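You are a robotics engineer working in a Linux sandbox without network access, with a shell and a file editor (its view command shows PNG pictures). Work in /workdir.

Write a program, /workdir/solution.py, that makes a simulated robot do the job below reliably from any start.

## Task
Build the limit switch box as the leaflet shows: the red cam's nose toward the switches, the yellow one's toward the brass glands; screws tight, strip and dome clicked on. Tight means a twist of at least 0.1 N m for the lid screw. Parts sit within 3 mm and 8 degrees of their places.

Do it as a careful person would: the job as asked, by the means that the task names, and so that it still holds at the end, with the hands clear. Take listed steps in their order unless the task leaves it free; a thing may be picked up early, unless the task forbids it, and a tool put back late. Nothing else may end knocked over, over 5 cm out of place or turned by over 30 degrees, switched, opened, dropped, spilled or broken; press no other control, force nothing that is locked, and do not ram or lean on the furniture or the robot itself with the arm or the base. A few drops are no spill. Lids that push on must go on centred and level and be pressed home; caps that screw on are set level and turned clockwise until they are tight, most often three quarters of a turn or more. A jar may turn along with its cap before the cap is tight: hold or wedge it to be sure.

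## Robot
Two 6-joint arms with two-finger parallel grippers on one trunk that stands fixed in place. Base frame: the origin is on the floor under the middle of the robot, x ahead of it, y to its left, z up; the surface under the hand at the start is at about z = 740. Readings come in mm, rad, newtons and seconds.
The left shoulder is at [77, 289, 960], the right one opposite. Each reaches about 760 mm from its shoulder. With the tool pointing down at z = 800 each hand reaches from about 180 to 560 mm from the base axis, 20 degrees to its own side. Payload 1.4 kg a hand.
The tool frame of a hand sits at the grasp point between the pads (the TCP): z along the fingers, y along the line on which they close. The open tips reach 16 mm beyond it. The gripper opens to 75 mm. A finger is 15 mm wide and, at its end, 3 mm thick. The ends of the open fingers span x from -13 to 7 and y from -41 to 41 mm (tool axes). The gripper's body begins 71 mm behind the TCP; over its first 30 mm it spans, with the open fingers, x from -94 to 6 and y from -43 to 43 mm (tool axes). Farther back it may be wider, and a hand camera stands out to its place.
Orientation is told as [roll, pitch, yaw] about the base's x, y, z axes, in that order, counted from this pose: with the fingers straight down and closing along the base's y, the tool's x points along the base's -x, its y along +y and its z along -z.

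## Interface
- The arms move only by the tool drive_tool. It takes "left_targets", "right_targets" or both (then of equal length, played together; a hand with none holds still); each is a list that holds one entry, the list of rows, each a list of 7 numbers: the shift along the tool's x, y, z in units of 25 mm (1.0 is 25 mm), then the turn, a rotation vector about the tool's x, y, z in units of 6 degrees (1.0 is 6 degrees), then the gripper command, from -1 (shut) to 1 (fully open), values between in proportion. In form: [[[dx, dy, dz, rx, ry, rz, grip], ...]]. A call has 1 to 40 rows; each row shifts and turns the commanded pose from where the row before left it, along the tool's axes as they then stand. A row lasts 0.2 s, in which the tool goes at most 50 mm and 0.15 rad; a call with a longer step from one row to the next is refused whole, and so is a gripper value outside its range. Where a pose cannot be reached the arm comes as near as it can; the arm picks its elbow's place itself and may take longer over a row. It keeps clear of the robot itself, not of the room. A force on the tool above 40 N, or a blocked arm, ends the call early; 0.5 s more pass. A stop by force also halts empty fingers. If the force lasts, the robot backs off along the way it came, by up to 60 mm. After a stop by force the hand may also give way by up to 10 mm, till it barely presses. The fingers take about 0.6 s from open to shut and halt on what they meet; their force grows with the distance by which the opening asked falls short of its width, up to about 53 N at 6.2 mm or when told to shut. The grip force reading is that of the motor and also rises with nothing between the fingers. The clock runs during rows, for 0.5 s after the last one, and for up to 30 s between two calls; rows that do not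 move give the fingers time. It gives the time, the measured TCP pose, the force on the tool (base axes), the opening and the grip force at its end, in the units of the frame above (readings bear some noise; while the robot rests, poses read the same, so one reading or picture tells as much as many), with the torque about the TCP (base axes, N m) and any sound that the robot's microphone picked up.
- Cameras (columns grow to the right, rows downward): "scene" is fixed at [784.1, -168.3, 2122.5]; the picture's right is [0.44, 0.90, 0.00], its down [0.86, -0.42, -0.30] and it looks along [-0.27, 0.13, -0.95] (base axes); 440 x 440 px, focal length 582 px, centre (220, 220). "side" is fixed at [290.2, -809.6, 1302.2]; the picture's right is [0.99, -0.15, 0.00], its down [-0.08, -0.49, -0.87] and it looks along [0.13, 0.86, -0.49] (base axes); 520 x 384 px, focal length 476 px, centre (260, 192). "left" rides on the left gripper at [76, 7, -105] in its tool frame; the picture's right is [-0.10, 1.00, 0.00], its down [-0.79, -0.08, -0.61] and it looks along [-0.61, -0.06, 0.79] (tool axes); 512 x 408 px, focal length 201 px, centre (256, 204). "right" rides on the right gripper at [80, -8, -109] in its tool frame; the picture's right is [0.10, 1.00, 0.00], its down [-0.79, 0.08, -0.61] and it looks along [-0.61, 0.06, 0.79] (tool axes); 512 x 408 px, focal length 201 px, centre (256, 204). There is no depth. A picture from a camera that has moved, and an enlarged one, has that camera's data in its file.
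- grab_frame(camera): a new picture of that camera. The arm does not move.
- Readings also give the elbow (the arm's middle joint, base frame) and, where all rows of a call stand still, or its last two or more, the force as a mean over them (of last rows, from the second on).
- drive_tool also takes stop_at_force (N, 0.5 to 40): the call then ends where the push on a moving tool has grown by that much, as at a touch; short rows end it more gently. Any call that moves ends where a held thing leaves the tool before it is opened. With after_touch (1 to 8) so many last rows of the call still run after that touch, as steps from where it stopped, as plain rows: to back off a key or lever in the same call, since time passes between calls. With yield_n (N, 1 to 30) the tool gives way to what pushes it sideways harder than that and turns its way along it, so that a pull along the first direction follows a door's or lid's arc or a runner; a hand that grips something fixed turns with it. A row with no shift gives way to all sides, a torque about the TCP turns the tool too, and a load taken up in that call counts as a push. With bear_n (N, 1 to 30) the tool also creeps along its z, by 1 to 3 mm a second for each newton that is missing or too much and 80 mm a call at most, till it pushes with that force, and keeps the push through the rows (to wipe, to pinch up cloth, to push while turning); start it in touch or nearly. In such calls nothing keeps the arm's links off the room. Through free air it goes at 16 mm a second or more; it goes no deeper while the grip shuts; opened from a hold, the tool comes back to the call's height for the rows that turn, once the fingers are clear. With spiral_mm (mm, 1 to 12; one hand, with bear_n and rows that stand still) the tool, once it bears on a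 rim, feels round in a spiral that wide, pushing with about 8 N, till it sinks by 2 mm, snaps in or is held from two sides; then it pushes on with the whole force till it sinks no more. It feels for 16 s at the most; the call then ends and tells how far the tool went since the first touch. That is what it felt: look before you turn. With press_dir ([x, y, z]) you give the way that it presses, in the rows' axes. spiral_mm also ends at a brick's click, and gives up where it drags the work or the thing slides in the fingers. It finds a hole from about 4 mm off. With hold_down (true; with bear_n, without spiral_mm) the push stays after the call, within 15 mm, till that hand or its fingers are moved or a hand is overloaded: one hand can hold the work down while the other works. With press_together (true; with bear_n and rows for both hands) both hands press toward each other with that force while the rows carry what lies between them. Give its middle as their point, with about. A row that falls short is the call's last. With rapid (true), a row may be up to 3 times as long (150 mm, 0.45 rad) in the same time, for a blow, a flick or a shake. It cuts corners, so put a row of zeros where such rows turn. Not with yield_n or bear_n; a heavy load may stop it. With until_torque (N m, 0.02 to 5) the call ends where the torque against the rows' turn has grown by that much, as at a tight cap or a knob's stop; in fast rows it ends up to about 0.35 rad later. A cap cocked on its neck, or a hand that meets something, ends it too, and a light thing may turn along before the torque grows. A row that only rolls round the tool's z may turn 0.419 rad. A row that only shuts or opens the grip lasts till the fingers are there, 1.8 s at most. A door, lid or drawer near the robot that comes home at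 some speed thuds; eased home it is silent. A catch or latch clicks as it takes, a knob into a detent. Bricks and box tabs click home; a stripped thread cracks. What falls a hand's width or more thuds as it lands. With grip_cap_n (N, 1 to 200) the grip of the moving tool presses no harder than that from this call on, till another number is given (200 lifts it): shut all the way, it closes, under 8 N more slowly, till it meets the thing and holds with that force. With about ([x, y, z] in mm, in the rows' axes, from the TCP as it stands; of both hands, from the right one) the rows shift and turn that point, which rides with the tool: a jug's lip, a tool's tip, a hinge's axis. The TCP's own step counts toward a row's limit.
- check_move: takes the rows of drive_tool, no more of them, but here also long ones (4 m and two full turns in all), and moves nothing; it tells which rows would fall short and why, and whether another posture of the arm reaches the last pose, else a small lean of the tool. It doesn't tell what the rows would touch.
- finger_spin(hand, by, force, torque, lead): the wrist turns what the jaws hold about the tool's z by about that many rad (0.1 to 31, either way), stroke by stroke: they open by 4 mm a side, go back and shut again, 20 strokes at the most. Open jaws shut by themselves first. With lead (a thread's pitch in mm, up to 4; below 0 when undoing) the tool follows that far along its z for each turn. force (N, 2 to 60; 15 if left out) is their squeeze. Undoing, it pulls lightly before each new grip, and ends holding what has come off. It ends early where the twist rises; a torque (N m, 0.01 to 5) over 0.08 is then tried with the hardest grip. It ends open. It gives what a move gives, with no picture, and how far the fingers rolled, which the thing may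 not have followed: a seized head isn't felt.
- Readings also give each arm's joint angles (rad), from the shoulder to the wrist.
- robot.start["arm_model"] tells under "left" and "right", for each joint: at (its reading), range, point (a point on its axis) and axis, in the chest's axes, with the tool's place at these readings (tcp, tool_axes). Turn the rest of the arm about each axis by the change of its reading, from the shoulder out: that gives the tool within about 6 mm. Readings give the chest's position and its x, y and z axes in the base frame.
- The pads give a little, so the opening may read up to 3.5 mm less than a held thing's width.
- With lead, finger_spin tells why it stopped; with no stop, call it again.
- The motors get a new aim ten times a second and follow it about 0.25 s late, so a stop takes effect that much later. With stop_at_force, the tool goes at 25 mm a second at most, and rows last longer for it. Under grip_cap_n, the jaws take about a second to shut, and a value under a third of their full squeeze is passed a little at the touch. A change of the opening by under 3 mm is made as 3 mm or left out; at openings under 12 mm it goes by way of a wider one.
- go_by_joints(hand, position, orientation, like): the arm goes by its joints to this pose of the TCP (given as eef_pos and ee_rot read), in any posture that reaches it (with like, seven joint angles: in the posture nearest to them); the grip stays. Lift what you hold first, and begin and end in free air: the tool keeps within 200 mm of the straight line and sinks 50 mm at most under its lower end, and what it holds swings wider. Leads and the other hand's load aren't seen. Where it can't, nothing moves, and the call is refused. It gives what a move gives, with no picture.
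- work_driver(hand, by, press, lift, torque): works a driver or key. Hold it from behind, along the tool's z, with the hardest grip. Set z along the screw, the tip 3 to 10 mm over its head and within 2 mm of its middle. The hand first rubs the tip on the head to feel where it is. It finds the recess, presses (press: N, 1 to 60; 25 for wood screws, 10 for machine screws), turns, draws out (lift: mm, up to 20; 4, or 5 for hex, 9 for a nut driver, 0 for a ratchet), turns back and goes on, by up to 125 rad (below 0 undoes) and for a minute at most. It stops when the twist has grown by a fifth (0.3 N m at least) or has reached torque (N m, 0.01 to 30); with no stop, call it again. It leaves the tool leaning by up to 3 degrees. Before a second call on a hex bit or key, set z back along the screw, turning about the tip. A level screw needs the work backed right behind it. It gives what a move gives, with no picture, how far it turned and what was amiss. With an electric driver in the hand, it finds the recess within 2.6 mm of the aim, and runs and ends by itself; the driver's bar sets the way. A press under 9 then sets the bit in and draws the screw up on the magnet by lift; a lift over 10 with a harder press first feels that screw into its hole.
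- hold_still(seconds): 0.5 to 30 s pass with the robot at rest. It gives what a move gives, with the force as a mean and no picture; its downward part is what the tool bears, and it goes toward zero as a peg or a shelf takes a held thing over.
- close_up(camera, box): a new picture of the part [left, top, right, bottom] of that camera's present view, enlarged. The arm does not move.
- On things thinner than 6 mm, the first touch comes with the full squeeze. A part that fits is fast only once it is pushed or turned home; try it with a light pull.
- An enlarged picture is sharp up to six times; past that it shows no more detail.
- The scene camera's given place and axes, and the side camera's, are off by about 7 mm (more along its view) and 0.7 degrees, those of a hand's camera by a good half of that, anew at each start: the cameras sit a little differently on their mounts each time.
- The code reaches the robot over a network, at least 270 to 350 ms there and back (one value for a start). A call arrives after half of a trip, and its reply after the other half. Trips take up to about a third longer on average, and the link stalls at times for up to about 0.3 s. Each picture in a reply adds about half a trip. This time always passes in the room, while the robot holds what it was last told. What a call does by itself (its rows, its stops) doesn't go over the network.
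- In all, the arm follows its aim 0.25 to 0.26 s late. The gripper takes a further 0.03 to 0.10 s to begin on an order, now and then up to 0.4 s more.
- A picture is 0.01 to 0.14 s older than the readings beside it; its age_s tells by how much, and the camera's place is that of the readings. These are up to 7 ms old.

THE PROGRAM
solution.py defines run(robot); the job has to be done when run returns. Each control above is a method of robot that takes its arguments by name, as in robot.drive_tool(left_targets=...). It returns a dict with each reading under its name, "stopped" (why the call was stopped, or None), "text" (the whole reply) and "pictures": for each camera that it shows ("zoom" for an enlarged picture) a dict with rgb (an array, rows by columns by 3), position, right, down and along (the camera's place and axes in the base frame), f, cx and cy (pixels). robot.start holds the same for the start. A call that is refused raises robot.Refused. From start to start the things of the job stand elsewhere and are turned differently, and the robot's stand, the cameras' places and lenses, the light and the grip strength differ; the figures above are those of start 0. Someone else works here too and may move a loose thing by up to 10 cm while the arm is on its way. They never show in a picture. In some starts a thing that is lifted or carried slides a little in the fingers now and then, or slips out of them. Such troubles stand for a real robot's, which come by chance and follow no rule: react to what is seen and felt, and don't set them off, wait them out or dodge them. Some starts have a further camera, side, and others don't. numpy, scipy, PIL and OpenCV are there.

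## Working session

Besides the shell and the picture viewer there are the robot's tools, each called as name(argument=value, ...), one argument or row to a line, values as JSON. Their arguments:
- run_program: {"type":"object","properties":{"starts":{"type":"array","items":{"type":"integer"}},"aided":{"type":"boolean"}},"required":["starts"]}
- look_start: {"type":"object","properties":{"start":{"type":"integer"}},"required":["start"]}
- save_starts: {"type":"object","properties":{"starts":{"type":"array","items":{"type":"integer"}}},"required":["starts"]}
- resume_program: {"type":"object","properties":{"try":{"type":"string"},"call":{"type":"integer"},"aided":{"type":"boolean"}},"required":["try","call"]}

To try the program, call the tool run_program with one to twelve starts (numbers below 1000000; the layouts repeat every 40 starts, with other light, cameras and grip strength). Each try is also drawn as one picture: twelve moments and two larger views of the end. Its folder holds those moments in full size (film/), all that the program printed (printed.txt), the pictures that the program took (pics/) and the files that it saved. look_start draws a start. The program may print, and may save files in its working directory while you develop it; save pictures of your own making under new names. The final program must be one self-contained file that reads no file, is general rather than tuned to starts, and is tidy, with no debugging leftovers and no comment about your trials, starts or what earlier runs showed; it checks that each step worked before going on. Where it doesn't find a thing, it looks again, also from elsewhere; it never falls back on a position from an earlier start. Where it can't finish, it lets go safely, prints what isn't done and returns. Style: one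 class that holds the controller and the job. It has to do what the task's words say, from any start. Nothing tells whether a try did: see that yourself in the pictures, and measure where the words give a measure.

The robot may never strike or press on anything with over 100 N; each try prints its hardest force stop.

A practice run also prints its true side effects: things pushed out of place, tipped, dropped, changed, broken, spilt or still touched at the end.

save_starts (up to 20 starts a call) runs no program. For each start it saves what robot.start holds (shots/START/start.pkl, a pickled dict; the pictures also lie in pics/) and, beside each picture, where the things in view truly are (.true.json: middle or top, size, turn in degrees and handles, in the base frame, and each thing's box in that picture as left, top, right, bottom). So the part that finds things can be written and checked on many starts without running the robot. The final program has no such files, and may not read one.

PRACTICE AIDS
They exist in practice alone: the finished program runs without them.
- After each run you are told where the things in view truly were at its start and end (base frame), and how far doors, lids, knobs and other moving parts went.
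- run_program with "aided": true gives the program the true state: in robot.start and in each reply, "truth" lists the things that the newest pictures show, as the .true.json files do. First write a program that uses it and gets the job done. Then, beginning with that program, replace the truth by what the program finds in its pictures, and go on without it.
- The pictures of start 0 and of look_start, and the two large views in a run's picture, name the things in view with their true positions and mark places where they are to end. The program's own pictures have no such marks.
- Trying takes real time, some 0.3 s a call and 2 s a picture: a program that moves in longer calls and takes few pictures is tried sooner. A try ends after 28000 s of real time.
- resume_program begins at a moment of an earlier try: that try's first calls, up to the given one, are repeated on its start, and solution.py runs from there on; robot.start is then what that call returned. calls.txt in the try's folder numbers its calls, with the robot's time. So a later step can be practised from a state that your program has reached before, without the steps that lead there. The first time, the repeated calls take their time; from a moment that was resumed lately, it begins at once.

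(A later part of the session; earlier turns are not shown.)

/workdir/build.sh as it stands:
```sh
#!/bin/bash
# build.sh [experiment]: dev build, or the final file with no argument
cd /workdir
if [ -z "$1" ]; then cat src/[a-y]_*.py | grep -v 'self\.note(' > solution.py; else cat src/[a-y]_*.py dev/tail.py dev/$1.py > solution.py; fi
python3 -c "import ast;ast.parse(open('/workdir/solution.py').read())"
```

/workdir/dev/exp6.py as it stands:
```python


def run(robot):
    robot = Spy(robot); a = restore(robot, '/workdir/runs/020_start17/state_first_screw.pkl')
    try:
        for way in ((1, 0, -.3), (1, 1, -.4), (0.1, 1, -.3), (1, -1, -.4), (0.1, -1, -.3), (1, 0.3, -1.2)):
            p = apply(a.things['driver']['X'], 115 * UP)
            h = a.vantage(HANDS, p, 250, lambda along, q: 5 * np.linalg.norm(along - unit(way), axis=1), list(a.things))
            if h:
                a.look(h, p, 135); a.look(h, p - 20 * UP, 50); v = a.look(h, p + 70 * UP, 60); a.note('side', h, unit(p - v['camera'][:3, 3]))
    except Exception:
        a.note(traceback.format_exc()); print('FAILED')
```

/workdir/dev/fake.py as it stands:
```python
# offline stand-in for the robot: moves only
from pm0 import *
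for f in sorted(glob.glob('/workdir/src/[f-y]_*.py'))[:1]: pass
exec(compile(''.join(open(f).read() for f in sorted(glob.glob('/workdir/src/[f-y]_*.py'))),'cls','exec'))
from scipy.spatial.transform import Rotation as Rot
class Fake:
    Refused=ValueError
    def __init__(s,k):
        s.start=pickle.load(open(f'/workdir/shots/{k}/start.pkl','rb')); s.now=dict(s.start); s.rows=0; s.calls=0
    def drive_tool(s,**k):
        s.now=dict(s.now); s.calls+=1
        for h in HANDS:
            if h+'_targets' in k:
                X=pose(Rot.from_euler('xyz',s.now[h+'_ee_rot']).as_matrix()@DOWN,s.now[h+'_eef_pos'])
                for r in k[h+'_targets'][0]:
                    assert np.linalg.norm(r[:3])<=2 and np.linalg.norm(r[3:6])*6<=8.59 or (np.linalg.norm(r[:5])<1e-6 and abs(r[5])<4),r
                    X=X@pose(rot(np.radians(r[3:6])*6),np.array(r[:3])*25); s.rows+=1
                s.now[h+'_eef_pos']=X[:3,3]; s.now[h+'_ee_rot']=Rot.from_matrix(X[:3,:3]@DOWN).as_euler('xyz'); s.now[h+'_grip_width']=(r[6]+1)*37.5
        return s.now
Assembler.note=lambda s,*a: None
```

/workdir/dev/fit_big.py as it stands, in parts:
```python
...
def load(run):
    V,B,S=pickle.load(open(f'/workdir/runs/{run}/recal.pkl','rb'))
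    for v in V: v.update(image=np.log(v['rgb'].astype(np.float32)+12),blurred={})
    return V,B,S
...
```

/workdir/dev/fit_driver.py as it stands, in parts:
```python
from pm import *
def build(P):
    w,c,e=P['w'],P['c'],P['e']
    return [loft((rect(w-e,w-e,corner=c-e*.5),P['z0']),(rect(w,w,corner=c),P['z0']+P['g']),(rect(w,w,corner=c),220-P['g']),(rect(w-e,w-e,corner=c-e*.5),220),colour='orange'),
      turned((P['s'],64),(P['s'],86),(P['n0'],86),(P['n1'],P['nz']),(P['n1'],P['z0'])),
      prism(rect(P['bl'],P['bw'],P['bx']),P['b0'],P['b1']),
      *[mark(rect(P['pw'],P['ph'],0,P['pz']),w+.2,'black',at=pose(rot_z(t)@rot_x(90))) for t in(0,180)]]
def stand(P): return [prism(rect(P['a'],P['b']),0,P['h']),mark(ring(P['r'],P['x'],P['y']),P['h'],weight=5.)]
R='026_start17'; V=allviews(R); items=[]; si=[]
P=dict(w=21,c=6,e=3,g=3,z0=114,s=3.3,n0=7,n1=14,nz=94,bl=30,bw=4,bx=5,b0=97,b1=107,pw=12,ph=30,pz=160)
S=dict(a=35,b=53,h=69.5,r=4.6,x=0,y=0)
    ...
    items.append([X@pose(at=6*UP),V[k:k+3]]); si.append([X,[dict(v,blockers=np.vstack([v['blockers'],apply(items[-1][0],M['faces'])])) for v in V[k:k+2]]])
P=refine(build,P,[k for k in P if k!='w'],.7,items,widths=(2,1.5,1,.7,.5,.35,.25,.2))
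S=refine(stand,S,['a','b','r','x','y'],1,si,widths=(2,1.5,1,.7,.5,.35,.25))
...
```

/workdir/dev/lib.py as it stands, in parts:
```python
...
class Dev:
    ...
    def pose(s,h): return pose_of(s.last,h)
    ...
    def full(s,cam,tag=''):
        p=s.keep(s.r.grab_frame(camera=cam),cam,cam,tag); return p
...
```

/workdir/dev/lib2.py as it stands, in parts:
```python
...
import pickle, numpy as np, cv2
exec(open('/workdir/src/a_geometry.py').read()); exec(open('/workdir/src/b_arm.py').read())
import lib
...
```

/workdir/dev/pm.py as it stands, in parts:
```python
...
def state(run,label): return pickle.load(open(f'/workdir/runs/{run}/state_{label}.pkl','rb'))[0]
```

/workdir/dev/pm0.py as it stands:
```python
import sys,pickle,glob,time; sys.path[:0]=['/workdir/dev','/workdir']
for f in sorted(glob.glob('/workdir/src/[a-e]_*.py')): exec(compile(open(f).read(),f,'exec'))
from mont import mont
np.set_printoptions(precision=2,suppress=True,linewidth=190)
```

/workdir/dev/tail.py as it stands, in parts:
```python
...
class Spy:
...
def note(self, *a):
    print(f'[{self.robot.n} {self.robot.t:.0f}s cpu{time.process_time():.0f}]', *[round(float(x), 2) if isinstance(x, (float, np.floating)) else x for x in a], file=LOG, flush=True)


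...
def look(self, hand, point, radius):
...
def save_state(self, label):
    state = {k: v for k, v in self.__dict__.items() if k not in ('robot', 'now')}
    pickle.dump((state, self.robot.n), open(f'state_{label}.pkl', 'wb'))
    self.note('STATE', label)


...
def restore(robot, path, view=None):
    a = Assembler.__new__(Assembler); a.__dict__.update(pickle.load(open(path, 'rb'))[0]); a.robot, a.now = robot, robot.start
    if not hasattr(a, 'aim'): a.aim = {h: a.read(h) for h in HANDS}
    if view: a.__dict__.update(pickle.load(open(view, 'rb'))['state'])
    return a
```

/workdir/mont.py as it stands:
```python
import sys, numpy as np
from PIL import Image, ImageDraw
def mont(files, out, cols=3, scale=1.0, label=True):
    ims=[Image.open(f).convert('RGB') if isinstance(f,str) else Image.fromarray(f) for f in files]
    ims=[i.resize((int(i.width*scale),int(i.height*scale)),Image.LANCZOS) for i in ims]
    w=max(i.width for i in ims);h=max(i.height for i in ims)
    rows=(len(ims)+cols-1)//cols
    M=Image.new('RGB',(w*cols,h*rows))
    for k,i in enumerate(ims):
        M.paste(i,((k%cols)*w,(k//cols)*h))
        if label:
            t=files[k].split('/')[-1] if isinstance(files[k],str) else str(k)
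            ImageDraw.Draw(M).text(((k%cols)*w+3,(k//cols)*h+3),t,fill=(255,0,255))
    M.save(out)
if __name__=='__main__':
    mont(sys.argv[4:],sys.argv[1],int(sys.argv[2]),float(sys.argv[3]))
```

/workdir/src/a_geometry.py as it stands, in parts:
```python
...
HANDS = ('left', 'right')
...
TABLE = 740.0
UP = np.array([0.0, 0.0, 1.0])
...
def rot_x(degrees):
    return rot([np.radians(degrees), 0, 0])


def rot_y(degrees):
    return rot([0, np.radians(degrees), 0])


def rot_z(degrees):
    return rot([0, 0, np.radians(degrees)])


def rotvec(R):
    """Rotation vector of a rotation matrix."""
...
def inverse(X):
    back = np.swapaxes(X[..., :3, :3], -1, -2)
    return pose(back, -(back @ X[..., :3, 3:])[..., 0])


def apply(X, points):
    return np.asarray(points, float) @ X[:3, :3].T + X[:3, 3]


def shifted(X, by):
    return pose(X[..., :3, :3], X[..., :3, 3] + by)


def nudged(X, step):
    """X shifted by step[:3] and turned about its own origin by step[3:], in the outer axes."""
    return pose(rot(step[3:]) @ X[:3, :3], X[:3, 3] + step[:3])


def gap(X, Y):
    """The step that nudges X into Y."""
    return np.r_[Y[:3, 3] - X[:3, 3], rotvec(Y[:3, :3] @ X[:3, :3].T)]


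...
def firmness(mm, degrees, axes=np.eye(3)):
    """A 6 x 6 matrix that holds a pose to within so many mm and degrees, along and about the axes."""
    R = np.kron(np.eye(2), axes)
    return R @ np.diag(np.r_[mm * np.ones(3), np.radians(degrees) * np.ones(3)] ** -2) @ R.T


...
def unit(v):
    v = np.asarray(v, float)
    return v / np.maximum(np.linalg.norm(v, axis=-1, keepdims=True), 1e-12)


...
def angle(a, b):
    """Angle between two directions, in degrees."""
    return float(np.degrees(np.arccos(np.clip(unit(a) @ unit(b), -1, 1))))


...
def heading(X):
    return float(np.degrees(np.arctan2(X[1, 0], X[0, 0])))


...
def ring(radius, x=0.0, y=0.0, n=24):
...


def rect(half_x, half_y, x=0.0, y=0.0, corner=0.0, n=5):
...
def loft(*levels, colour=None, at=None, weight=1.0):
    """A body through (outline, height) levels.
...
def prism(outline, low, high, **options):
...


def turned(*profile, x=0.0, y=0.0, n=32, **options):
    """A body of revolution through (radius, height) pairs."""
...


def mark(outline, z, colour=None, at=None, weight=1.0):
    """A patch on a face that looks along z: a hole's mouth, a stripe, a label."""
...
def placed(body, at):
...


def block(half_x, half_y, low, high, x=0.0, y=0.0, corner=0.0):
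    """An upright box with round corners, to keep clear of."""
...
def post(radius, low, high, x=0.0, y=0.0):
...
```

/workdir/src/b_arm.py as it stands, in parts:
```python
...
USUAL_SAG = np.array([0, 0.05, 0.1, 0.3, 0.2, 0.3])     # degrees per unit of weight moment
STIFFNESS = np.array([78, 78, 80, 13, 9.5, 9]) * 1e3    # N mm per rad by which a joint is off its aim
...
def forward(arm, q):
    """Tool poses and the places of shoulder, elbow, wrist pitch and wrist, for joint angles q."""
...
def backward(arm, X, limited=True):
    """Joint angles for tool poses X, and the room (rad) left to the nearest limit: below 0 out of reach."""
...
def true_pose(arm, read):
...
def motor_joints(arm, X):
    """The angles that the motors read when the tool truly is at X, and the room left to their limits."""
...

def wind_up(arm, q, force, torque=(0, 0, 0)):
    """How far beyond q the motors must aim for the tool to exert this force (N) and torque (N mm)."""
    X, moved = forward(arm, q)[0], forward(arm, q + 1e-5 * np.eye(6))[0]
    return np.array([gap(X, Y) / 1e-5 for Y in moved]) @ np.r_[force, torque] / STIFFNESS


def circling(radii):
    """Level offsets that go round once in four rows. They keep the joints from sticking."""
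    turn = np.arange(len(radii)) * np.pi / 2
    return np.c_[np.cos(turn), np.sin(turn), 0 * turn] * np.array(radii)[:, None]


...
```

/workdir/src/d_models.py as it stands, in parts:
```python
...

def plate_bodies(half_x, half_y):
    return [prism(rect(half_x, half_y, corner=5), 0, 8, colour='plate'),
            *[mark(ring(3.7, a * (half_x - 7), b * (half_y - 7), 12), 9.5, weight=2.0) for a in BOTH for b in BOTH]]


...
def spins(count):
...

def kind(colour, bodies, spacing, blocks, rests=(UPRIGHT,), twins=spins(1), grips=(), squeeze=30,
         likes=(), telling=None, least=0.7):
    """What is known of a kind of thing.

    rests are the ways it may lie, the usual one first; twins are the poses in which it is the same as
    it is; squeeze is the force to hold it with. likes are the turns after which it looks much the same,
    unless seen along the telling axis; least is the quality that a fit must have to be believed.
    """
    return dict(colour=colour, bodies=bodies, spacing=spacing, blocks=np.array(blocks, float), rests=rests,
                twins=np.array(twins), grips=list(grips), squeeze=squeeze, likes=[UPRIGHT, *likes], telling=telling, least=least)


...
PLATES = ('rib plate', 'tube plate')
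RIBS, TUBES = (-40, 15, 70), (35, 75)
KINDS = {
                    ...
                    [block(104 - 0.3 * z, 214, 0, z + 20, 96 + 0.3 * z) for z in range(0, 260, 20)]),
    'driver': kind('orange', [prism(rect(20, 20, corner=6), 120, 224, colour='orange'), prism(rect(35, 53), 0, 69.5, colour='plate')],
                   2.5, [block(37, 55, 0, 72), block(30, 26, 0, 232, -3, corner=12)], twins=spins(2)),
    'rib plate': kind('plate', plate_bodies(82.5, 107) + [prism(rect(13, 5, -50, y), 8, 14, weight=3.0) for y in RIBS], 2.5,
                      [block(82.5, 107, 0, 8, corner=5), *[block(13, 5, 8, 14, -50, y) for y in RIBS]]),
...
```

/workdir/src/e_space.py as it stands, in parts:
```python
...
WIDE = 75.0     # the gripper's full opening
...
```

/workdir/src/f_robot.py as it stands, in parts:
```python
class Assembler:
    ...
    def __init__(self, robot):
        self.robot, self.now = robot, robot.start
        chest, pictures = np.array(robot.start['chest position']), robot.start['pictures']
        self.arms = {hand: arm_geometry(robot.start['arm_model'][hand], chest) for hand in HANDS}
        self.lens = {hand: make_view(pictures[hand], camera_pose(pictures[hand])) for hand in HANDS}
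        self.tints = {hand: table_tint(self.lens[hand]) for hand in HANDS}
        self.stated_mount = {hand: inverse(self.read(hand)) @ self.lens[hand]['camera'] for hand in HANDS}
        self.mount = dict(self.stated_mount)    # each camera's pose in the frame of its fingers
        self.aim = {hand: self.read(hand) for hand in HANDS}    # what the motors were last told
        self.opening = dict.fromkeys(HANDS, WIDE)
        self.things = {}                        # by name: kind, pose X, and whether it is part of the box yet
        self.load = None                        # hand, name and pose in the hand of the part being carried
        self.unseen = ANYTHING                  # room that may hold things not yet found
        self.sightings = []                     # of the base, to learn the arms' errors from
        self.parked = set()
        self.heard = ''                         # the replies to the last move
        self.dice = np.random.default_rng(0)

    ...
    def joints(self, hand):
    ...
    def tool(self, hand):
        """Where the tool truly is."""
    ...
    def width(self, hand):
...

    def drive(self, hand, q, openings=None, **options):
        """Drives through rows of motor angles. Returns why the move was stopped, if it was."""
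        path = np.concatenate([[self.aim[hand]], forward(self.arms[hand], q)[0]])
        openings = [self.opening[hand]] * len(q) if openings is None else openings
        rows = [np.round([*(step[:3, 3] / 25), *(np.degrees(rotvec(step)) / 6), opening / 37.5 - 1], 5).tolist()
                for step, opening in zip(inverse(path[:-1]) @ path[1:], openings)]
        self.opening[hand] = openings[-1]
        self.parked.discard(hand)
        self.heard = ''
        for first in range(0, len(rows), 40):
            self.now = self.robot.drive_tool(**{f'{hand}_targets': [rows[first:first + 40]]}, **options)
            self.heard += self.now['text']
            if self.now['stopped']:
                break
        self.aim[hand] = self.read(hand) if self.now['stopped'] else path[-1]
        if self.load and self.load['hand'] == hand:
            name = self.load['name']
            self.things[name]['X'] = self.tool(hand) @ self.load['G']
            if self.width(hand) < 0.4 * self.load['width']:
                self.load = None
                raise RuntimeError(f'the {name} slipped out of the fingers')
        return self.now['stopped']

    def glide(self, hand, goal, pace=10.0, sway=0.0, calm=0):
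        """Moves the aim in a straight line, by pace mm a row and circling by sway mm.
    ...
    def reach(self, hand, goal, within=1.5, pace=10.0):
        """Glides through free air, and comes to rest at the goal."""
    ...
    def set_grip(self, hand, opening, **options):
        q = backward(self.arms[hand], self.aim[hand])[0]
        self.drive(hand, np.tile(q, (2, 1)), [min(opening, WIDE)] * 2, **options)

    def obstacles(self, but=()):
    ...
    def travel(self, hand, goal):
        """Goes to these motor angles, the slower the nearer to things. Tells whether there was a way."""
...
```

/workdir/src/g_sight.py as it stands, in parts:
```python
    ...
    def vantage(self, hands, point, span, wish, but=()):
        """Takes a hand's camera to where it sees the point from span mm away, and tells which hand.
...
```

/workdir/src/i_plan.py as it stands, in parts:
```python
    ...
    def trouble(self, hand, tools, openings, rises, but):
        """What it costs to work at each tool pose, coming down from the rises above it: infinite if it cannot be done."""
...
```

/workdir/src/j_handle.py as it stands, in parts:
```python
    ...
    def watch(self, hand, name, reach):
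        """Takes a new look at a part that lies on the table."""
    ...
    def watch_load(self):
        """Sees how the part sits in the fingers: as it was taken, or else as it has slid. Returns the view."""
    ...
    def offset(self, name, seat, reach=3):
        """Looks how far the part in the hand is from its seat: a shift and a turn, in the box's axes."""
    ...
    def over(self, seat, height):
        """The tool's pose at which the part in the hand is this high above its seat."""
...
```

View /tmp/v.png

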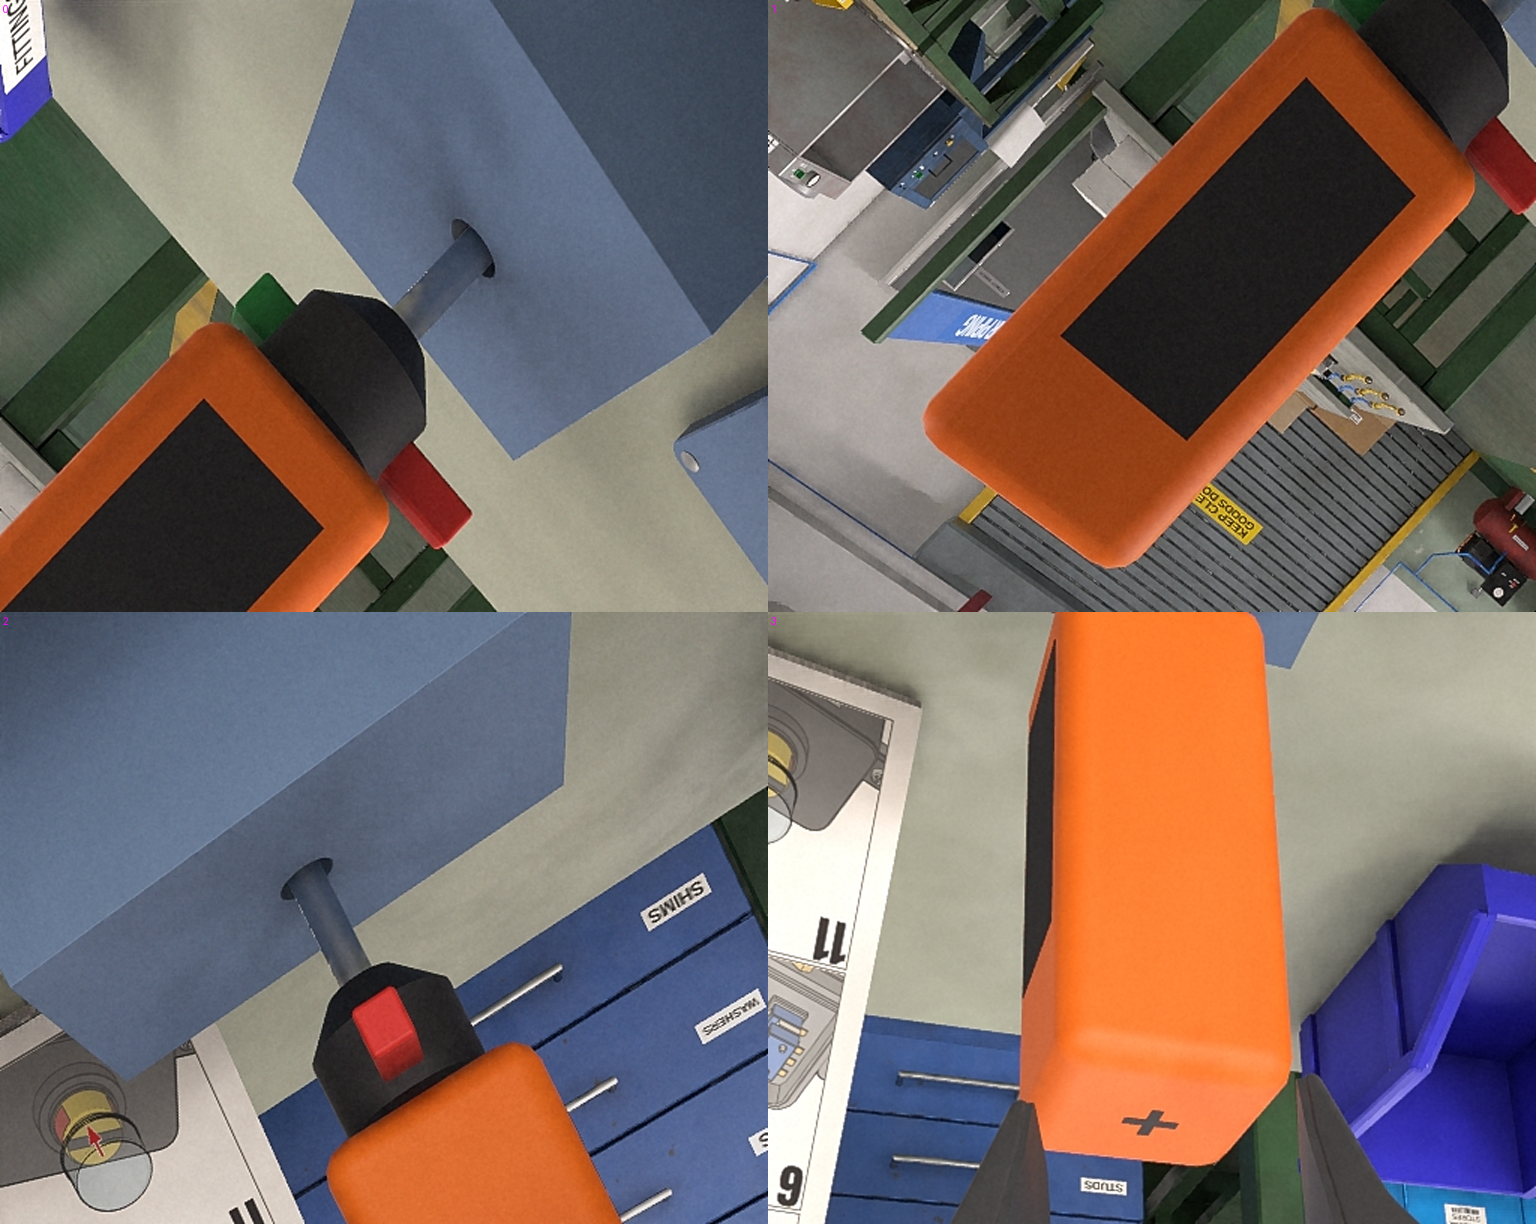

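```bash
cd /workdir/dev; export OMP_NUM_THREADS=1 OPENBLAS_NUM_THREADS=1; cat t_turn.py | head -20; cat > t_cal.py <<'E'
from pm import *
import json,copy
def truth(s):
    d=json.load(open(glob.glob(f'/workdir/shots/{s}/pics/*scene*.true.json')[0])); return d if isinstance(d,list) else d['things']
def cal(arms,sightings,base,rs):
    hands, middle = list(arms), pose(at=50 * UP)
    base = pose(rot_z(heading(base)), [*base[:2, 3], TABLE])
    def misses(values):
        for k, hand in enumerate(hands): arms[hand]['errors'] = values[15 * k:15 * k + 12].reshape(2, 6)
        B = nudged(base, np.r_[values[-4:-1], 0, 0, np.radians(values[-1])]); rows = []
        for k,hand in enumerate(hands):
            read, seen = np.array([s[1:] for s in sightings if s[0] == hand]).transpose(1, 0, 2, 3)
            rows += [gap(B @ middle, shifted(X,values[15*k+12:15*k+15])) * [1, 1, 1, 230, 230, 230] for X in true_pose(arms[hand], read) @ seen @ middle]
        return B, np.array(rows)
    usual = np.r_[np.tile(np.r_[np.zeros(6), USUAL_SAG,0,0,0], 2), np.zeros(4)]
    sp = np.r_[np.tile([1.5, 2, 2, 3, 3, 3, 1, .06, .1, .3, .3, .4,rs,rs,rs], 2), 50, 50, 0.5, 10]
    fit = least_squares(lambda v: np.r_[misses(v)[1].ravel(), 0.8 * (v - usual) / sp], usual, loss='soft_l1', f_scale=1.2)
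    B,m=misses(fit.x); return B,m,fit
for s in (0,6,15,17,33,10):
    st=state(f'012_start{s}','survey'); t=truth(s)[0]
    for rs in (0.001,12):
        B,m,fit=cal(copy.deepcopy(st['arms']),st['sightings'],st['things']['base']['X']@pose(rot_z(180*(st['things']['base']['lead']<0))),rs)
        print(s,rs,'cost',round(fit.cost,1),'base err',(B[:2,3]-t['centre'][:2]).round(1),'res',np.abs(m).mean(0).round(2),'L',fit.x[:6].round(1),fit.x[12:15].round(1),'R',fit.x[15:21].round(1),fit.x[27:30].round(1))
E
python3 t_cal.py
```

```text
import sys,json; sys.path.insert(0,'/workdir/dev')
from pm import *
from fake import Assembler, Fake
def truth(s):
    out={}
    for f in glob.glob(f'/workdir/shots/{s}/pics/*.true.json'):
        for t in json.load(open(f))['things']: out[t['name']]=t
    return out
def P(t): return pose(rot_z(t['yaw']),[*t['centre'][:2],TABLE])
if __name__=='__main__':
  for s in range(40):
    a=Assembler(Fake(s)); T=truth(s); B=P(T['switch box base'])
    a.things={'base':dict(kind='base',X=B),'lid':dict(kind='lid',X=B@STEPS['lid']['seat']),'driver':dict(kind='driver',X=P(T['electric cross screwdriver']))}
    if 'leaflet' in T: a.things['leaflet']=dict(kind='leaflet',X=P(T['leaflet']))
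    out=f"{s:2d} {B[:2,3].round()} {heading(B):5.0f}"
    for sx in BOTH:
        best=[]
        for hand in HANDS:
            for tilt in range(-50,51,10):
                H=np.arange(0,360,5); R=np.array([rot_z(h)@rot_y(tilt)@DOWN for h in H])
0 0.001 cost 57.0 base err [3.  3.8] res [0.88 1.37 0.83 1.53 1.2  0.85] L [ 0.6 -0.5  0.1  0.2 -0.3 -2.2] [ 0. -0.  0.] R [-0.2  0.3 -0.4 -0.3  0.8  3.8] [-0.  0. -0.]
0 12 cost 53.5 base err [3.8 3. ] res [1.   1.22 0.82 1.34 1.25 0.84] L [ 0.8 -0.6  0.5 -0.2 -0.4 -2.5] [ 0.7 -3.2  2.4] R [-0.7 -0.1 -0.1 -0.2  0.9  4.1] [-0.8  3.3 -0.3]
6 0.001 cost 35.2 base err [-0.5  5.2] res [0.98 0.9  0.52 0.43 1.19 0.61] L [ 1.4 -0.7  0.2  1.  -0.5  0.7] [ 0.  0. -0.] R [-0.5 -0.4  0.4 -0.6  2.1 -0.9] [-0. -0.  0.]
6 12 cost 30.4 base err [-1.5  2.6] res [0.7  0.72 0.63 0.68 1.07 0.53] L [ 0.8 -0.5 -0.3  1.3 -0.4  0.8] [ 1.7  1.7 -2.2] R [-0.6 -0.3  0.6 -1.3  2.1 -1. ] [-1.6 -1.6  3.7]
15 0.001 cost 33.9 base err [-14.1   0.5] res [0.74 0.91 0.82 0.81 0.88 0.36] L [-0.1 -0.4  0.7  2.9  1.6  1.5] [ 0. -0.  0.] R [ 1.   0.5 -0.4  2.5 -1.9  1.2] [-0.  0. -0.]
15 12 cost 29.7 base err [-12.3  -1.8] res [0.58 0.87 0.88 0.74 0.77 0.29] L [-0.1 -0.4  0.8  2.8  1.6  1.3] [ 1.9 -2.6  1. ] R [ 0.4 -0.4  0.1  2.7 -1.8  1.4] [-2.   2.8 -2.1]
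17 0.001 cost 36.5 base err [18.  -2.1] res [0.64 1.18 0.69 1.06 0.79 0.48] L [-0.2 -0.3 -0.3 -4.   0.4 -1.5] [-0. -0.  0.] R [-1.1 -0.5  0.  -3.1  0.4 -0.4] [0. 0. 0.]
17 12 cost 35.2 base err [18.7  0.3] res [0.61 1.15 0.73 0.91 0.85 0.48] L [ 0.3 -0.4 -0.  -4.3  0.4 -1.6] [-2.4 -1.   1.4] R [-0.7 -0.4  0.6 -3.7  0.4 -0.3] [2.3 0.8 3.3]
33 0.001 cost 34.4 base err [ 8.3 14.8] res [0.74 1.25 0.62 0.69 0.73 0.69] L [ 1.6  0.7 -0.   0.8 -0.3 -2.3] [ 0.  0. -0.] R [ 0.  -0.2  0.3 -1.8  2.5 -0.6] [-0. -0.  0.]
33 12 cost 34.2 base err [7.6 9.9] res [0.72 1.23 0.63 0.71 0.71 0.69] L [ 1.   0.8 -0.1  0.8 -0.2 -2.3] [3.  0.8 0.3] R [-0.4 -0.2  0.3 -1.8  2.5 -0.7] [-3.  -0.5  0. ]
10 0.001 cost 31.2 base err [-7.1 -8.1] res [0.79 0.88 0.79 0.62 0.85 0.57] L [-0.7  0.2 -0.1  1.   0.5  1.2] [-0. -0.  0.] R [-1.  -0.5  0.   2.6  0.3  4. ] [ 0.  0. -0.]
10 12 cost 28.8 base err [-5.7 -4. ] res [0.65 0.81 0.8  0.57 0.76 0.58] L [-0.1  0.1  0.2  0.8  0.4  1.1] [-2.9 -1.2  0.9] R [-0.6 -0.8 -0.1  2.9  0.4  4. ] [ 2.8  1.  -2.9]
```

```bash
cd /workdir/dev; export OMP_NUM_THREADS=1 OPENBLAS_NUM_THREADS=1; python3 - <<'E'
s=open('fit_driver.py').read()
a=s.index('def build'); b=s.index('def stand')
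s=s[:a]+'''def build(P):
    w,c=P['w'],P['c']
    ends=[(c*(1-np.sin(t)),c*(1-np.cos(t))) for t in np.radians([8,30,60,90])]
    lv=[(e,P['z0']+g) for e,g in ends]+[(e,220-g) for e,g in ends[::-1]]
    return [loft(*[(rect(w-e,w-e,corner=c-e),z) for e,z in lv],colour='orange'),
      turned((P['s'],64),(P['s'],86),(P['n0'],86),(P['n1'],P['nz']),(P['n1'],P['z0'])),
      prism(rect(P['bl'],P['bw'],P['bx']),P['b0'],P['b1']),
      *[mark(rect(P['pw'],P['ph'],0,P['pz']),w+P['po'],'black',at=pose(rot_z(t)@rot_x(90))) for t in(0,180)]]
'''+s[b:]
s=s.replace("P=dict(w=21,c=6,e=3,g=3,z0=114,s=3.3,n0=7,n1=14,nz=94,bl=30,bw=4,bx=5,b0=97,b1=107,pw=12,ph=30,pz=160)","P=dict(w=20.7,c=6,z0=113,s=3.3,n0=7,n1=14.4,nz=94,bl=25.5,bw=4,bx=5,b0=98.3,b1=106.6,pw=12.8,ph=32,pz=158.4,po=0.1)")
s=s.replace("[k for k in P if k!='w']","list(P)").replace("h=69.5","h=70")
open('fit_driver.py','w').write(s)
E
python3 fit_driver.py | grep -v '^ \['
```

```text
0.77427894149881
0.7157684794842127
0.7783193873670708
0.6871815725680012
0.7343668658174399
0.6771047840212305
{'w': 20.88, 'c': 6.08, 'z0': 112.31, 's': 3.32, 'n0': 6.21, 'n1': 14.39, 'nz': 94.32, 'bl': 25.58, 'bw': 3.92, 'bx': 4.98, 'b0': 98.73, 'b1': 107.14, 'pw': 12.89, 'ph': 31.79, 'pz': 158.19, 'po': 0.04}
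{'a': 34.91, 'b': 52.63, 'h': 70.0, 'r': 5.45, 'x': 0.05, 'y': -0.02}
[ 2.48 -0.04  6.2  -0.02  0.03  0.44]
[ 1.54  0.98  6.18 -0.03  0.22  0.24]
[-0.03  0.55  5.92 -0.02  0.5   0.27]
[ 0.83 -0.62  6.13  0.02  0.39 -0.15]
[ 0.49 -1.11  5.87 -0.19  0.33 -0.1 ]
[ 0.94  0.15  6.98 -0.13  0.56  0.13]
scale [555.11 161.31 893.95   1.01] 1.008245965907345 4.247585468124072 [[ 1.   -0.02 -0.09]
scale [556.07 161.88 787.42   1.  ] 1.004569412668897 4.632240933546569 [[ 0.9  -0.01 -0.43]
```

```bash
cd /workdir; python3 - <<'E'
import re
def sub(f,a,b,n=1):
    s=open(f).read(); assert s.count(a)>=1,(f,a); open(f,'w').write(s.replace(a,b) if n==0 else s.replace(a,b,n))
f='src/d_models.py'
sub(f,'''def plate_bodies(''','''def driver_bodies():
    """Without the bar that sets its way. The tip is at z = 0."""
    end = [(5.2, 0.06), (3, 0.8), (0.8, 3), (0, 6)]
    levels = [(inset, 112 + z) for inset, z in end] + [(inset, 220 - z) for inset, z in end[::-1]]
    return [loft(*[(rect(21 - inset, 21 - inset, corner=6 - inset), z) for inset, z in levels], colour='orange'),
            turned((0.8, 0), (3.3, 5), (3.3, 86), n=16, weight=3.0), turned((6.2, 86), (14.5, 94), (14.5, 112), colour='black'),
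            *[mark(rect(13, 32, 0, 158), 21, 'black', at=pose(rot_z(turn) @ rot_x(90))) for turn in (0, 180)]]


def stand_bodies():
    return [prism(rect(35, 52.7), 0, 70, colour='plate'), mark(ring(5.5), 70, weight=3.0)]


def plate_bodies(''')
s=open(f).read(); a=s.index("    'driver': kind("); b=s.index("    'rib plate': kind")
s=s[:a]+'''    'driver': kind('orange', driver_bodies(), 1.5, [block(21, 21, 112, 220, corner=6), block(31, 14.5, 86, 112, corner=14),
                                                    post(3.3, 0, 86)], twins=spins(2), squeeze=200, least=0.65),
    'stand': kind('plate', stand_bodies(), 1.5, [block(35, 53, 0, 70)], twins=spins(2), least=0.6),
    'driver in its stand': kind('orange', [placed(body, IN_STAND) for body in driver_bodies()] + stand_bodies(), 2.5,
                                [block(37, 55, 0, 72), block(31, 26, 0, 232, corner=12)], twins=spins(2)),
'''+s[b:]
s=s.replace("RIBS, TUBES =","IN_STAND = pose(at=6 * UP)\nRIBS, TUBES =")
s=s.replace("squeeze=30,\n","squeeze=30, weight=0.0,\n").replace("squeeze=squeeze, likes","squeeze=squeeze, weight=weight,\n                likes")
open(f,'w').write(s)
f='src/b_arm.py'; s=open(f).read(); a=s.index('def wind_up'); b=s.index('def circling')
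s=s[:a]+'''def wind_up(arm, q, point):
    """How far beyond q the motors must aim for each newton with which this point of the tool is to pull upward."""
    heights = forward(arm, q[..., None, :] + 1e-5 * np.eye(7, 6))[0][..., 2, :] @ np.r_[point, 1]
    return (heights[..., :6] - heights[..., 6:]) / 1e-5 / STIFFNESS


'''+s[b:]; open(f,'w').write(s)
f='src/f_robot.py'
sub(f,'''    def drive(self, hand, q, openings=None, **options):
        """Drives through rows of motor angles. Returns why the move was stopped, if it was."""
        path = np.concatenate([[self.aim[hand]], forward(self.arms[hand], q)[0]])
        openings = [self.opening[hand]] * len(q) if openings is None else openings
        rows = [np.round([*(step[:3, 3] / 25), *(np.degrees(rotvec(step)) / 6), opening / 37.5 - 1], 5).tolist()
                for step, opening in zip(inverse(path[:-1]) @ path[1:], openings)]
        self.opening[hand] = openings[-1]
''','''    def drive(self, hand, q, pulls=None, **options):
        """Drives through rows of motor angles. Returns why the move was stopped, if it was.

        pulls are the upward forces on the load, row by row; the last one stays.
        """
        arm, wind = self.arms[hand], np.zeros_like(q)
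        if self.load and self.load['hand'] == hand:
            pulls = np.full(len(q), self.load['pull']) if pulls is None else np.asarray(pulls)
            wind, self.load['pull'] = pulls[:, None] * wind_up(arm, q, self.load['centre']), pulls[-1]
        path = forward(arm, np.vstack([backward(arm, self.aim[hand])[0] + self.wind[hand], q + wind]))[0]
        rows = [np.round([*(step[:3, 3] / 25), *(np.degrees(rotvec(step)) / 6), self.opening[hand] / 37.5 - 1], 5).tolist()
                for step in inverse(path[:-1]) @ path[1:]]
''')
sub(f,'''        self.aim[hand] = self.read(hand) if self.now['stopped'] else path[-1]
''','''        self.aim[hand], self.wind[hand] = (self.read(hand), 0) if self.now['stopped'] else (forward(arm, q[-1])[0], wind[-1])
''')
sub(f,'''        self.opening = dict.fromkeys(HANDS, WIDE)
''','''        self.wind = dict.fromkeys(HANDS, 0)     # and how much beyond that, to bear a load or to press
        self.opening = dict.fromkeys(HANDS, WIDE)
''')
sub(f,'''        q = backward(self.arms[hand], self.aim[hand])[0]
        self.drive(hand, np.tile(q, (2, 1)), [min(opening, WIDE)] * 2, **options)
''','''        self.opening[hand] = min(opening, WIDE)
        self.stand_still(hand, 2, **options)

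    def stand_still(self, hand, count, **options):
        self.drive(hand, np.tile(backward(self.arms[hand], self.aim[hand])[0], (count, 1)), **options)

    def bear(self, pull, wait=0):
        """Comes to pull the load upward with this force, or to press it down, and waits for so many rows."""
        pulls = np.linspace(self.load['pull'], pull, int(abs(pull - self.load['pull']) / 2) + 2)[1:]
        self.stand_still(self.load['hand'], len(pulls) + wait, pulls=np.r_[pulls, np.full(wait, pull)])
''')
f='src/d_steps.py'; s=open(f).read(); open(f,'w').write(s[:s.index('HEAD = ')])
sub('dev/tail.py',"    if view: a.__dict__","    if not hasattr(a, 'wind'): a.wind = dict.fromkeys(HANDS, 0)\n    if view: a.__dict__")
open('src/k_screw.py','w').write('')
open('dev/exp6.py','w').write('''

def side_hold(tilt):
    R = rot_y(tilt) @ rot_x(180)
    return pose(R, np.interp(tilt, [30, 40, 50, 55], [150, 144, 132, 129]) * UP - 8 * R[:, 2])


def run(robot):
    robot = Spy(robot); a = restore(robot, '/workdir/runs/020_start17/state_first_screw.pkl')
    a.things['lid']['seat'][2, 3] = 48; a.things['first screw']['seat'][2, 3] = 44
    X = a.things['driver']['X']; X = X @ pose(rot_z(180 * (X[0, 0] > 0)))
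    a.things['stand'] = dict(kind='stand', X=X, firm=firmness(5, 3)); a.things['driver'] = dict(kind='driver', X=X @ IN_STAND, firm=firmness(5, 3))
    try:
        hand, T, D = 'left', side_hold(45), a.things['driver']
        at = lambda back: D['X'] @ T @ pose(at=-back * UP)
        a.note(motor_joints(a.arms[hand], at(100)), at(0))
        a.set_grip(hand, 75)
        assert a.travel(hand, motor_joints(a.arms[hand], at(100))[0])
        a.watch(hand, 'driver', 15); a.watch(hand, 'stand', 15)
        for back in (55, 20):
            a.reach(hand, at(back), 3); a.watch(hand, 'driver', 4)
        a.glide(hand, at(0), 3, calm=7)
        a.set_grip(hand, 0, grip_cap_n=200); a.note('grip', a.width(hand), a.now['left_grip_force'], a.now['left_ft_force'])
        a.load = dict(hand=hand, name='driver', G=inverse(T), taken=inverse(T), width=a.width(hand), pull=0, centre=apply(inverse(T), 150 * UP))
        a.bear(3)
        t = a.tool(hand)
        for h in (20, 50, 85):
            a.glide(hand, shifted(t, h * UP), 4, calm=9); a.note('lift', gap(shifted(t, h * UP), a.tool(hand)) * [1, 1, 1, 57, 57, 57], a.now['left_ft_force'], a.width(hand))
        q = a.joints(hand); w = wind_up(a.arms[hand], q, a.load['centre']); d = backward(a.arms[hand], a.aim[hand])[0] - q
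        a.note('weight', 3 + d @ w / (w @ w), d / w)
        a.watch_load(); save_state(a, 'lifted')
        for way in ((1, 1, -.4), (0.1, 1, -.3)):
            p = apply(D['X'], 10 * UP); a.parked.add('left')
            h = a.vantage(['right'], p, 200, lambda along, q: 5 * np.linalg.norm(along - unit(way), axis=1), list(a.things))
            if h:
                a.look(h, p + 100 * UP, 135); a.look(h, p, 25)
    except Exception:
        a.note(traceback.format_exc()); print('FAILED')
''')
E
./build.sh exp6
```

```text
(no output)
```

resume_program(
  try="020_start17",
  call=518,
)

```text
start 17: the program ran to its end; ended at 1138 s after 22 calls; force stops 0; side effects: sb driver power is still touched; picture: runs/027_start17/film.png
truly, at the start (base frame, mm): switch box base middle [361.0, -59.0, 796.0], turned -90.0 degrees; micro switch middle [361.0, 192.0, 756.0], turned -90.0 degrees; micro switch middle [382.0, 122.0, 753.0], turned -77.0 degrees; switch spacer middle [268.0, 19.0, 743.0], turned -84.0 degrees; red cam middle [240.0, 257.0, 748.0], turned 65.0 degrees; yellow cam middle [490.0, 276.0, 750.0], turned 104.0 degrees; switch box lid middle [466.0, -313.0, 777.0], turned -22.0 degrees; beacon drum middle [524.0, -143.0, 752.0], turned -148.0 degrees; terminal strip middle [412.0, -192.0, 748.0], turned -120.0 degrees; lid screw middle [438.0, -12.0, 744.0], turned 139.0 degrees; lid screw middle [479.0, -201.0, 744.0], turned 94.0 degrees; clear dome middle [246.0, -365.0, 755.0], turned 134.0 degrees; electric cross screwdriver middle [535.0, 163.0, 899.0], turned -91.0 degrees; way bar (green end pushed in: it drives in; red: o middle [531.0, 163.0, 848.0], slid to 5.0 (shut -5.0, open 5.0); electric cross screwdriver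 shaft middle [536.0, 163.0, 795.0], turned to 0.0 degrees (shut 0.0, open 360.0); leaflet middle [727.0, -102.0, 873.0], turned -102.0 degrees
truly, at the end (base frame, mm): switch box base middle [361.0, -59.0, 796.0], turned -90.0 degrees; switch box lid middle [364.0, -59.0, 816.0], turned -90.0 degrees; beacon drum middle [524.0, -143.0, 752.0], turned -148.0 degrees; lid screw middle [438.0, -12.0, 744.0], turned 139.0 degrees; clear dome middle [246.0, -365.0, 755.0], turned 134.0 degrees; electric cross screwdriver middle [536.0, 183.0, 972.0], turned -88.0 degrees; way bar (green end pushed in: it drives in; red: o middle [530.0, 185.0, 921.0], slid to 5.0 (shut -5.0, open 5.0); electric cross screwdriver shaft middle [534.0, 187.0, 868.0], turned to -0.0 degrees (shut 0.0, open 360.0); leaflet middle [727.0, -102.0, 873.0], turned -102.0 degrees; parts bin middle [776.0, 408.0, 782.0], turned -91.0 degrees; push-in fitting middle [759.0, 434.0, 758.0], turned -66.0 degrees
truly, parts that move: way bar (green end pushed in: it drives in; red: o slides from -5 (shut) to 5 (open) mm: 5 at the start, 5 to 5 on the way, 5 at the end; electric cross screwdriver shaft turns from 0 (shut) to 360 (open) degrees: 0 at the start, 0 to 0 on the way, -0 at the end
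solution.py:1972: RuntimeWarning: divide by zero encountered in divide
  a.note('weight', 3 + d @ w / (w @ w), d / w)
```

```bash
cd /workdir; dev/lg.sh $(ls runs | tail -1); cat dev/t_v.py dev/lg.sh
```

```text
[0 0s] (array([-0.37, 0.15, 1.9 , 0.4 , 0.23, 0.27]), np.float64(0.6800068601220443)) [[ -0.71 0.03 0.71 548.98]
 [ 0.03 1. -0.02 166.42]
 [ -0.71 0. -0.71 886.28]
 [ 0. 0. 0. 1. ]]
[4 1094s] watch driver 1.07 0.94 [ 1.22 -0.84 -0.63]
[5 1094s] watch stand 1.19 0.56 [ 0.39 -0.9 -0.94]
[7 1099s] watch driver 1.1 0.83 [-1.34 -0.13 -0.39]
[9 1103s] watch driver 1.09 0.05 [ 0.31 -0.13 -0.63]
 [11] drive_tool {'grip_cap_n': 200} None 
[11 1110s] grip 41.8 51.7 [0.4, 0.3, 0.6]
[13 1115s] lift [ 0.79 0.7 -2.72 0.1 0.4 -0.04] [0.6, -0.4, -3.7] 41.8
[14 1119s] lift [-1.18 1.39 -3.2 0.12 0.85 -0.16] [-0.1, 0.5, -3.5] 41.8
[15 1124s] lift [-2.07 2.06 -4.68 0.34 1.13 -0.14] [-1.1, -0.1, -3.7] 41.8
[15 1124s] weight 4.21 [ -inf 1.12 -0.39 1.6 2.19 -106.84]
[16 1124s] SLID [ 1.94 -0.38 6.01 -0.09 -1.12 -0.26]
[16 1124s] STATE lifted
from pm import *
import sys
run=sys.argv[1]; ims=[]
for n in sys.argv[2:]:
    v=loadview(run,abs(int(n))); s=1.0 if len(sys.argv)>6 else 1.25
    if int(n)>0:
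        names=[k for k,t in v['things'].items() if np.linalg.norm(t['X'][:3,3]-v['point'])<v['radius']+30 and 'plate' not in k and not ('seat' in v['things'].get('lid',{}) and k in list(STEPS)[:6])]
        ims.append(draw([model_of(v['things'][k]['kind']) for k in names],[v['things'][k]['X'] for k in names],v,s))
    else: ims.append(cv2.resize(v['rgb'],None,fx=s,fy=s,interpolation=cv2.INTER_CUBIC))
mont(ims,'/tmp/v.png',3 if len(ims)>4 else 2,1)
#!/bin/bash
# lg.sh run [pattern to drop]
grep -v "${2:- load \| box }" /workdir/runs/$1/log.txt | sed 's/ cpu[0-9]*//; s/  */ /g' | cut -c1-${W:-150}
```

```bash
cd /workdir/dev; export OMP_NUM_THREADS=1; ls ../runs/027_start17/views; tail -8 ../runs/027_start17/calls.txt | cut -c1-200; python3 t_v.py 027_start17 9 16 18 -19 21 -22
```

```text
0004.pkl
0005.pkl
0007.pkl
0009.pkl
0016.pkl
0018.pkl
0019.pkl
0021.pkl
0022.pkl
533 1123.8 s drive_tool
534 1124.2 s close_up
535 1132.5 s drive_tool
536 1132.9 s close_up
537 1133.4 s close_up
538 1137.3 s drive_tool
539 1137.6 s close_up
540 1138.1 s close_up
```

View /tmp/v.png

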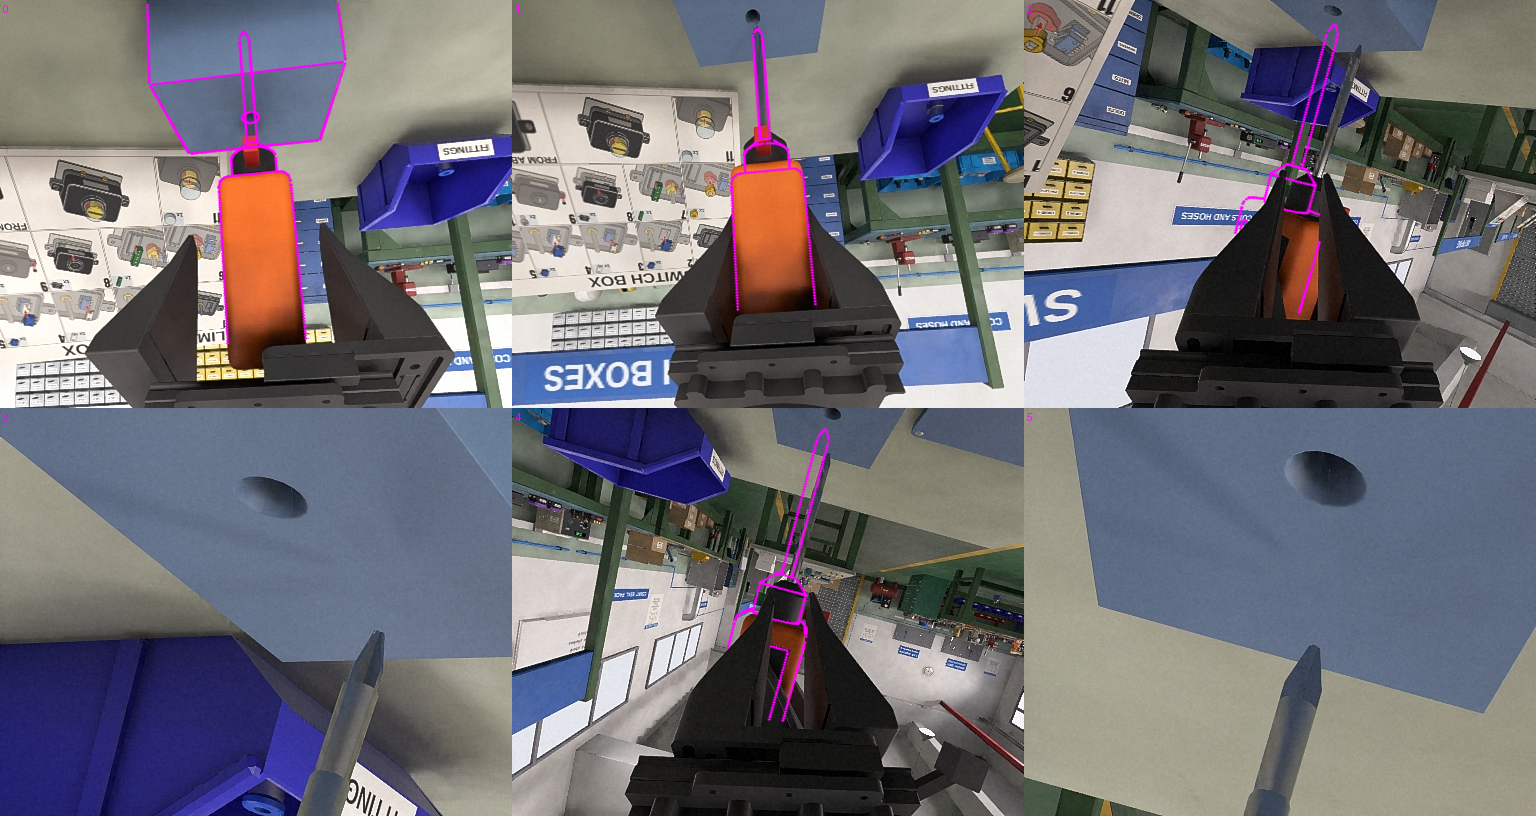

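```bash
cd /workdir; grep ' load ' runs/027_start17/log.txt; cat > dev/ed.py <<'E'
import os
os.chdir('/workdir')
def sub(f,a,b,n=1):
    s=open(f).read(); assert s.count(a)>=1,(f,a); open(f,'w').write(s.replace(a,b) if n==0 else s.replace(a,b,n))
def cut(f,a,b,new):
    """replace from a up to (not including) b"""
    s=open(f).read(); i=s.index(a); j=s.index(b,i+1) if b else len(s); open(f,'w').write(s[:i]+new+s[j:])
E
cd dev; python3 - <<'E'
from ed import *
f='src/d_models.py'
sub(f,"turned((0.8, 0), (3.3, 5), (3.3, 86), n=16, weight=3.0), turned((6.2, 86), (14.5, 94), (14.5, 112), colour='black'),",
"turned((0.8, 0), (2.9, 5.5), (2.9, 15), n=16, weight=5.0), turned((3.3, 15), (3.3, 86), n=16),\n            turned((6.2, 86), (14.5, 94), (14.5, 112)), prism(rect(31, 4), 98.5, 107, weight=0.0),")
sub(f,'''    """Without the bar that sets its way. The tip is at z = 0."""\n''','''    """The tip is at z = 0, and the bar that sets its way lies along x."""\n''')
sub(f,"twins=spins(2), squeeze=200, least=0.65)","twins=spins(2), squeeze=200, weight=4.2, least=0.65)")
open('dev/exp6.py','w').write('''

def run(robot):
    robot = Spy(robot); a = restore(robot, '/workdir/runs/027_start17/state_lifted.pkl')
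    R = rot_y(45) @ rot_x(180); T = pose(R, 138 * UP - 8 * R[:, 2]); a.load.update(G=inverse(T), taken=inverse(T))
    try:
        hand = 'left'; a.bear(4.2)
        B = a.things['base']['X']; head = np.array([78, 0, 63.0])
        seats = np.array([pose(rot_z(t), head) for t in range(0, 360, 10)]); tools = B @ seats @ T
        c = a.trouble(hand, tools, np.full(36, 42.0), (0, 55), ['driver']) + 2 * (seats[:, 0, 0] - 0.4) ** 2
        seat = seats[c.argmin()]; a.note(c, heading(seat))
        assert a.travel(hand, motor_joints(a.arms[hand], a.over(seat, 55))[0])
        a.offset('driver', seat, 8)
        for h in (15, 4, 4):
            a.reach(hand, a.over(seat, h)); a.offset('driver', seat); a.look(hand, a.things['driver']['X'][:3, 3], 22); a.look(hand, apply(a.things['driver']['X'], 60 * UP), 70)
        save_state(a, 'over')
        tip = lambda: apply(inverse(a.things['base']['X']), a.things['driver']['X'][:3, 3]) - head
        a.glide(hand, a.over(seat, -7), 0.6, 1.5); a.note('tip', tip(), a.now['left_ft_force']); a.look(hand, a.things['driver']['X'][:3, 3], 22)
        for force in (3, 6, 9, 12, 12, 15):
            a.aim[hand] = a.read(hand)
            a.bear(4.2 - force, 8); a.note('pressed', force, tip(), a.now['left_ft_force'], a.now['left_wrist_torque'], angle(a.things['driver']['X'][:3, 2], UP)); a.look(hand, a.things['driver']['X'][:3, 3], 22)
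        a.aim[hand] = a.read(hand); a.bear(4.2); a.note('eased', tip())
        a.glide(hand, shifted(a.tool(hand), 25 * UP), 3); a.offset('driver', seat); a.look(hand, apply(B, head), 22)
    except Exception:
        a.note(traceback.format_exc()); print('FAILED')
''')
E
cd ..; ./build.sh exp6
```

```text
[16 1124s cpu1] load driver 0.96 1.04 [ 1.5  -0.28  1.41 -0.14 -0.24 -0.28]
```

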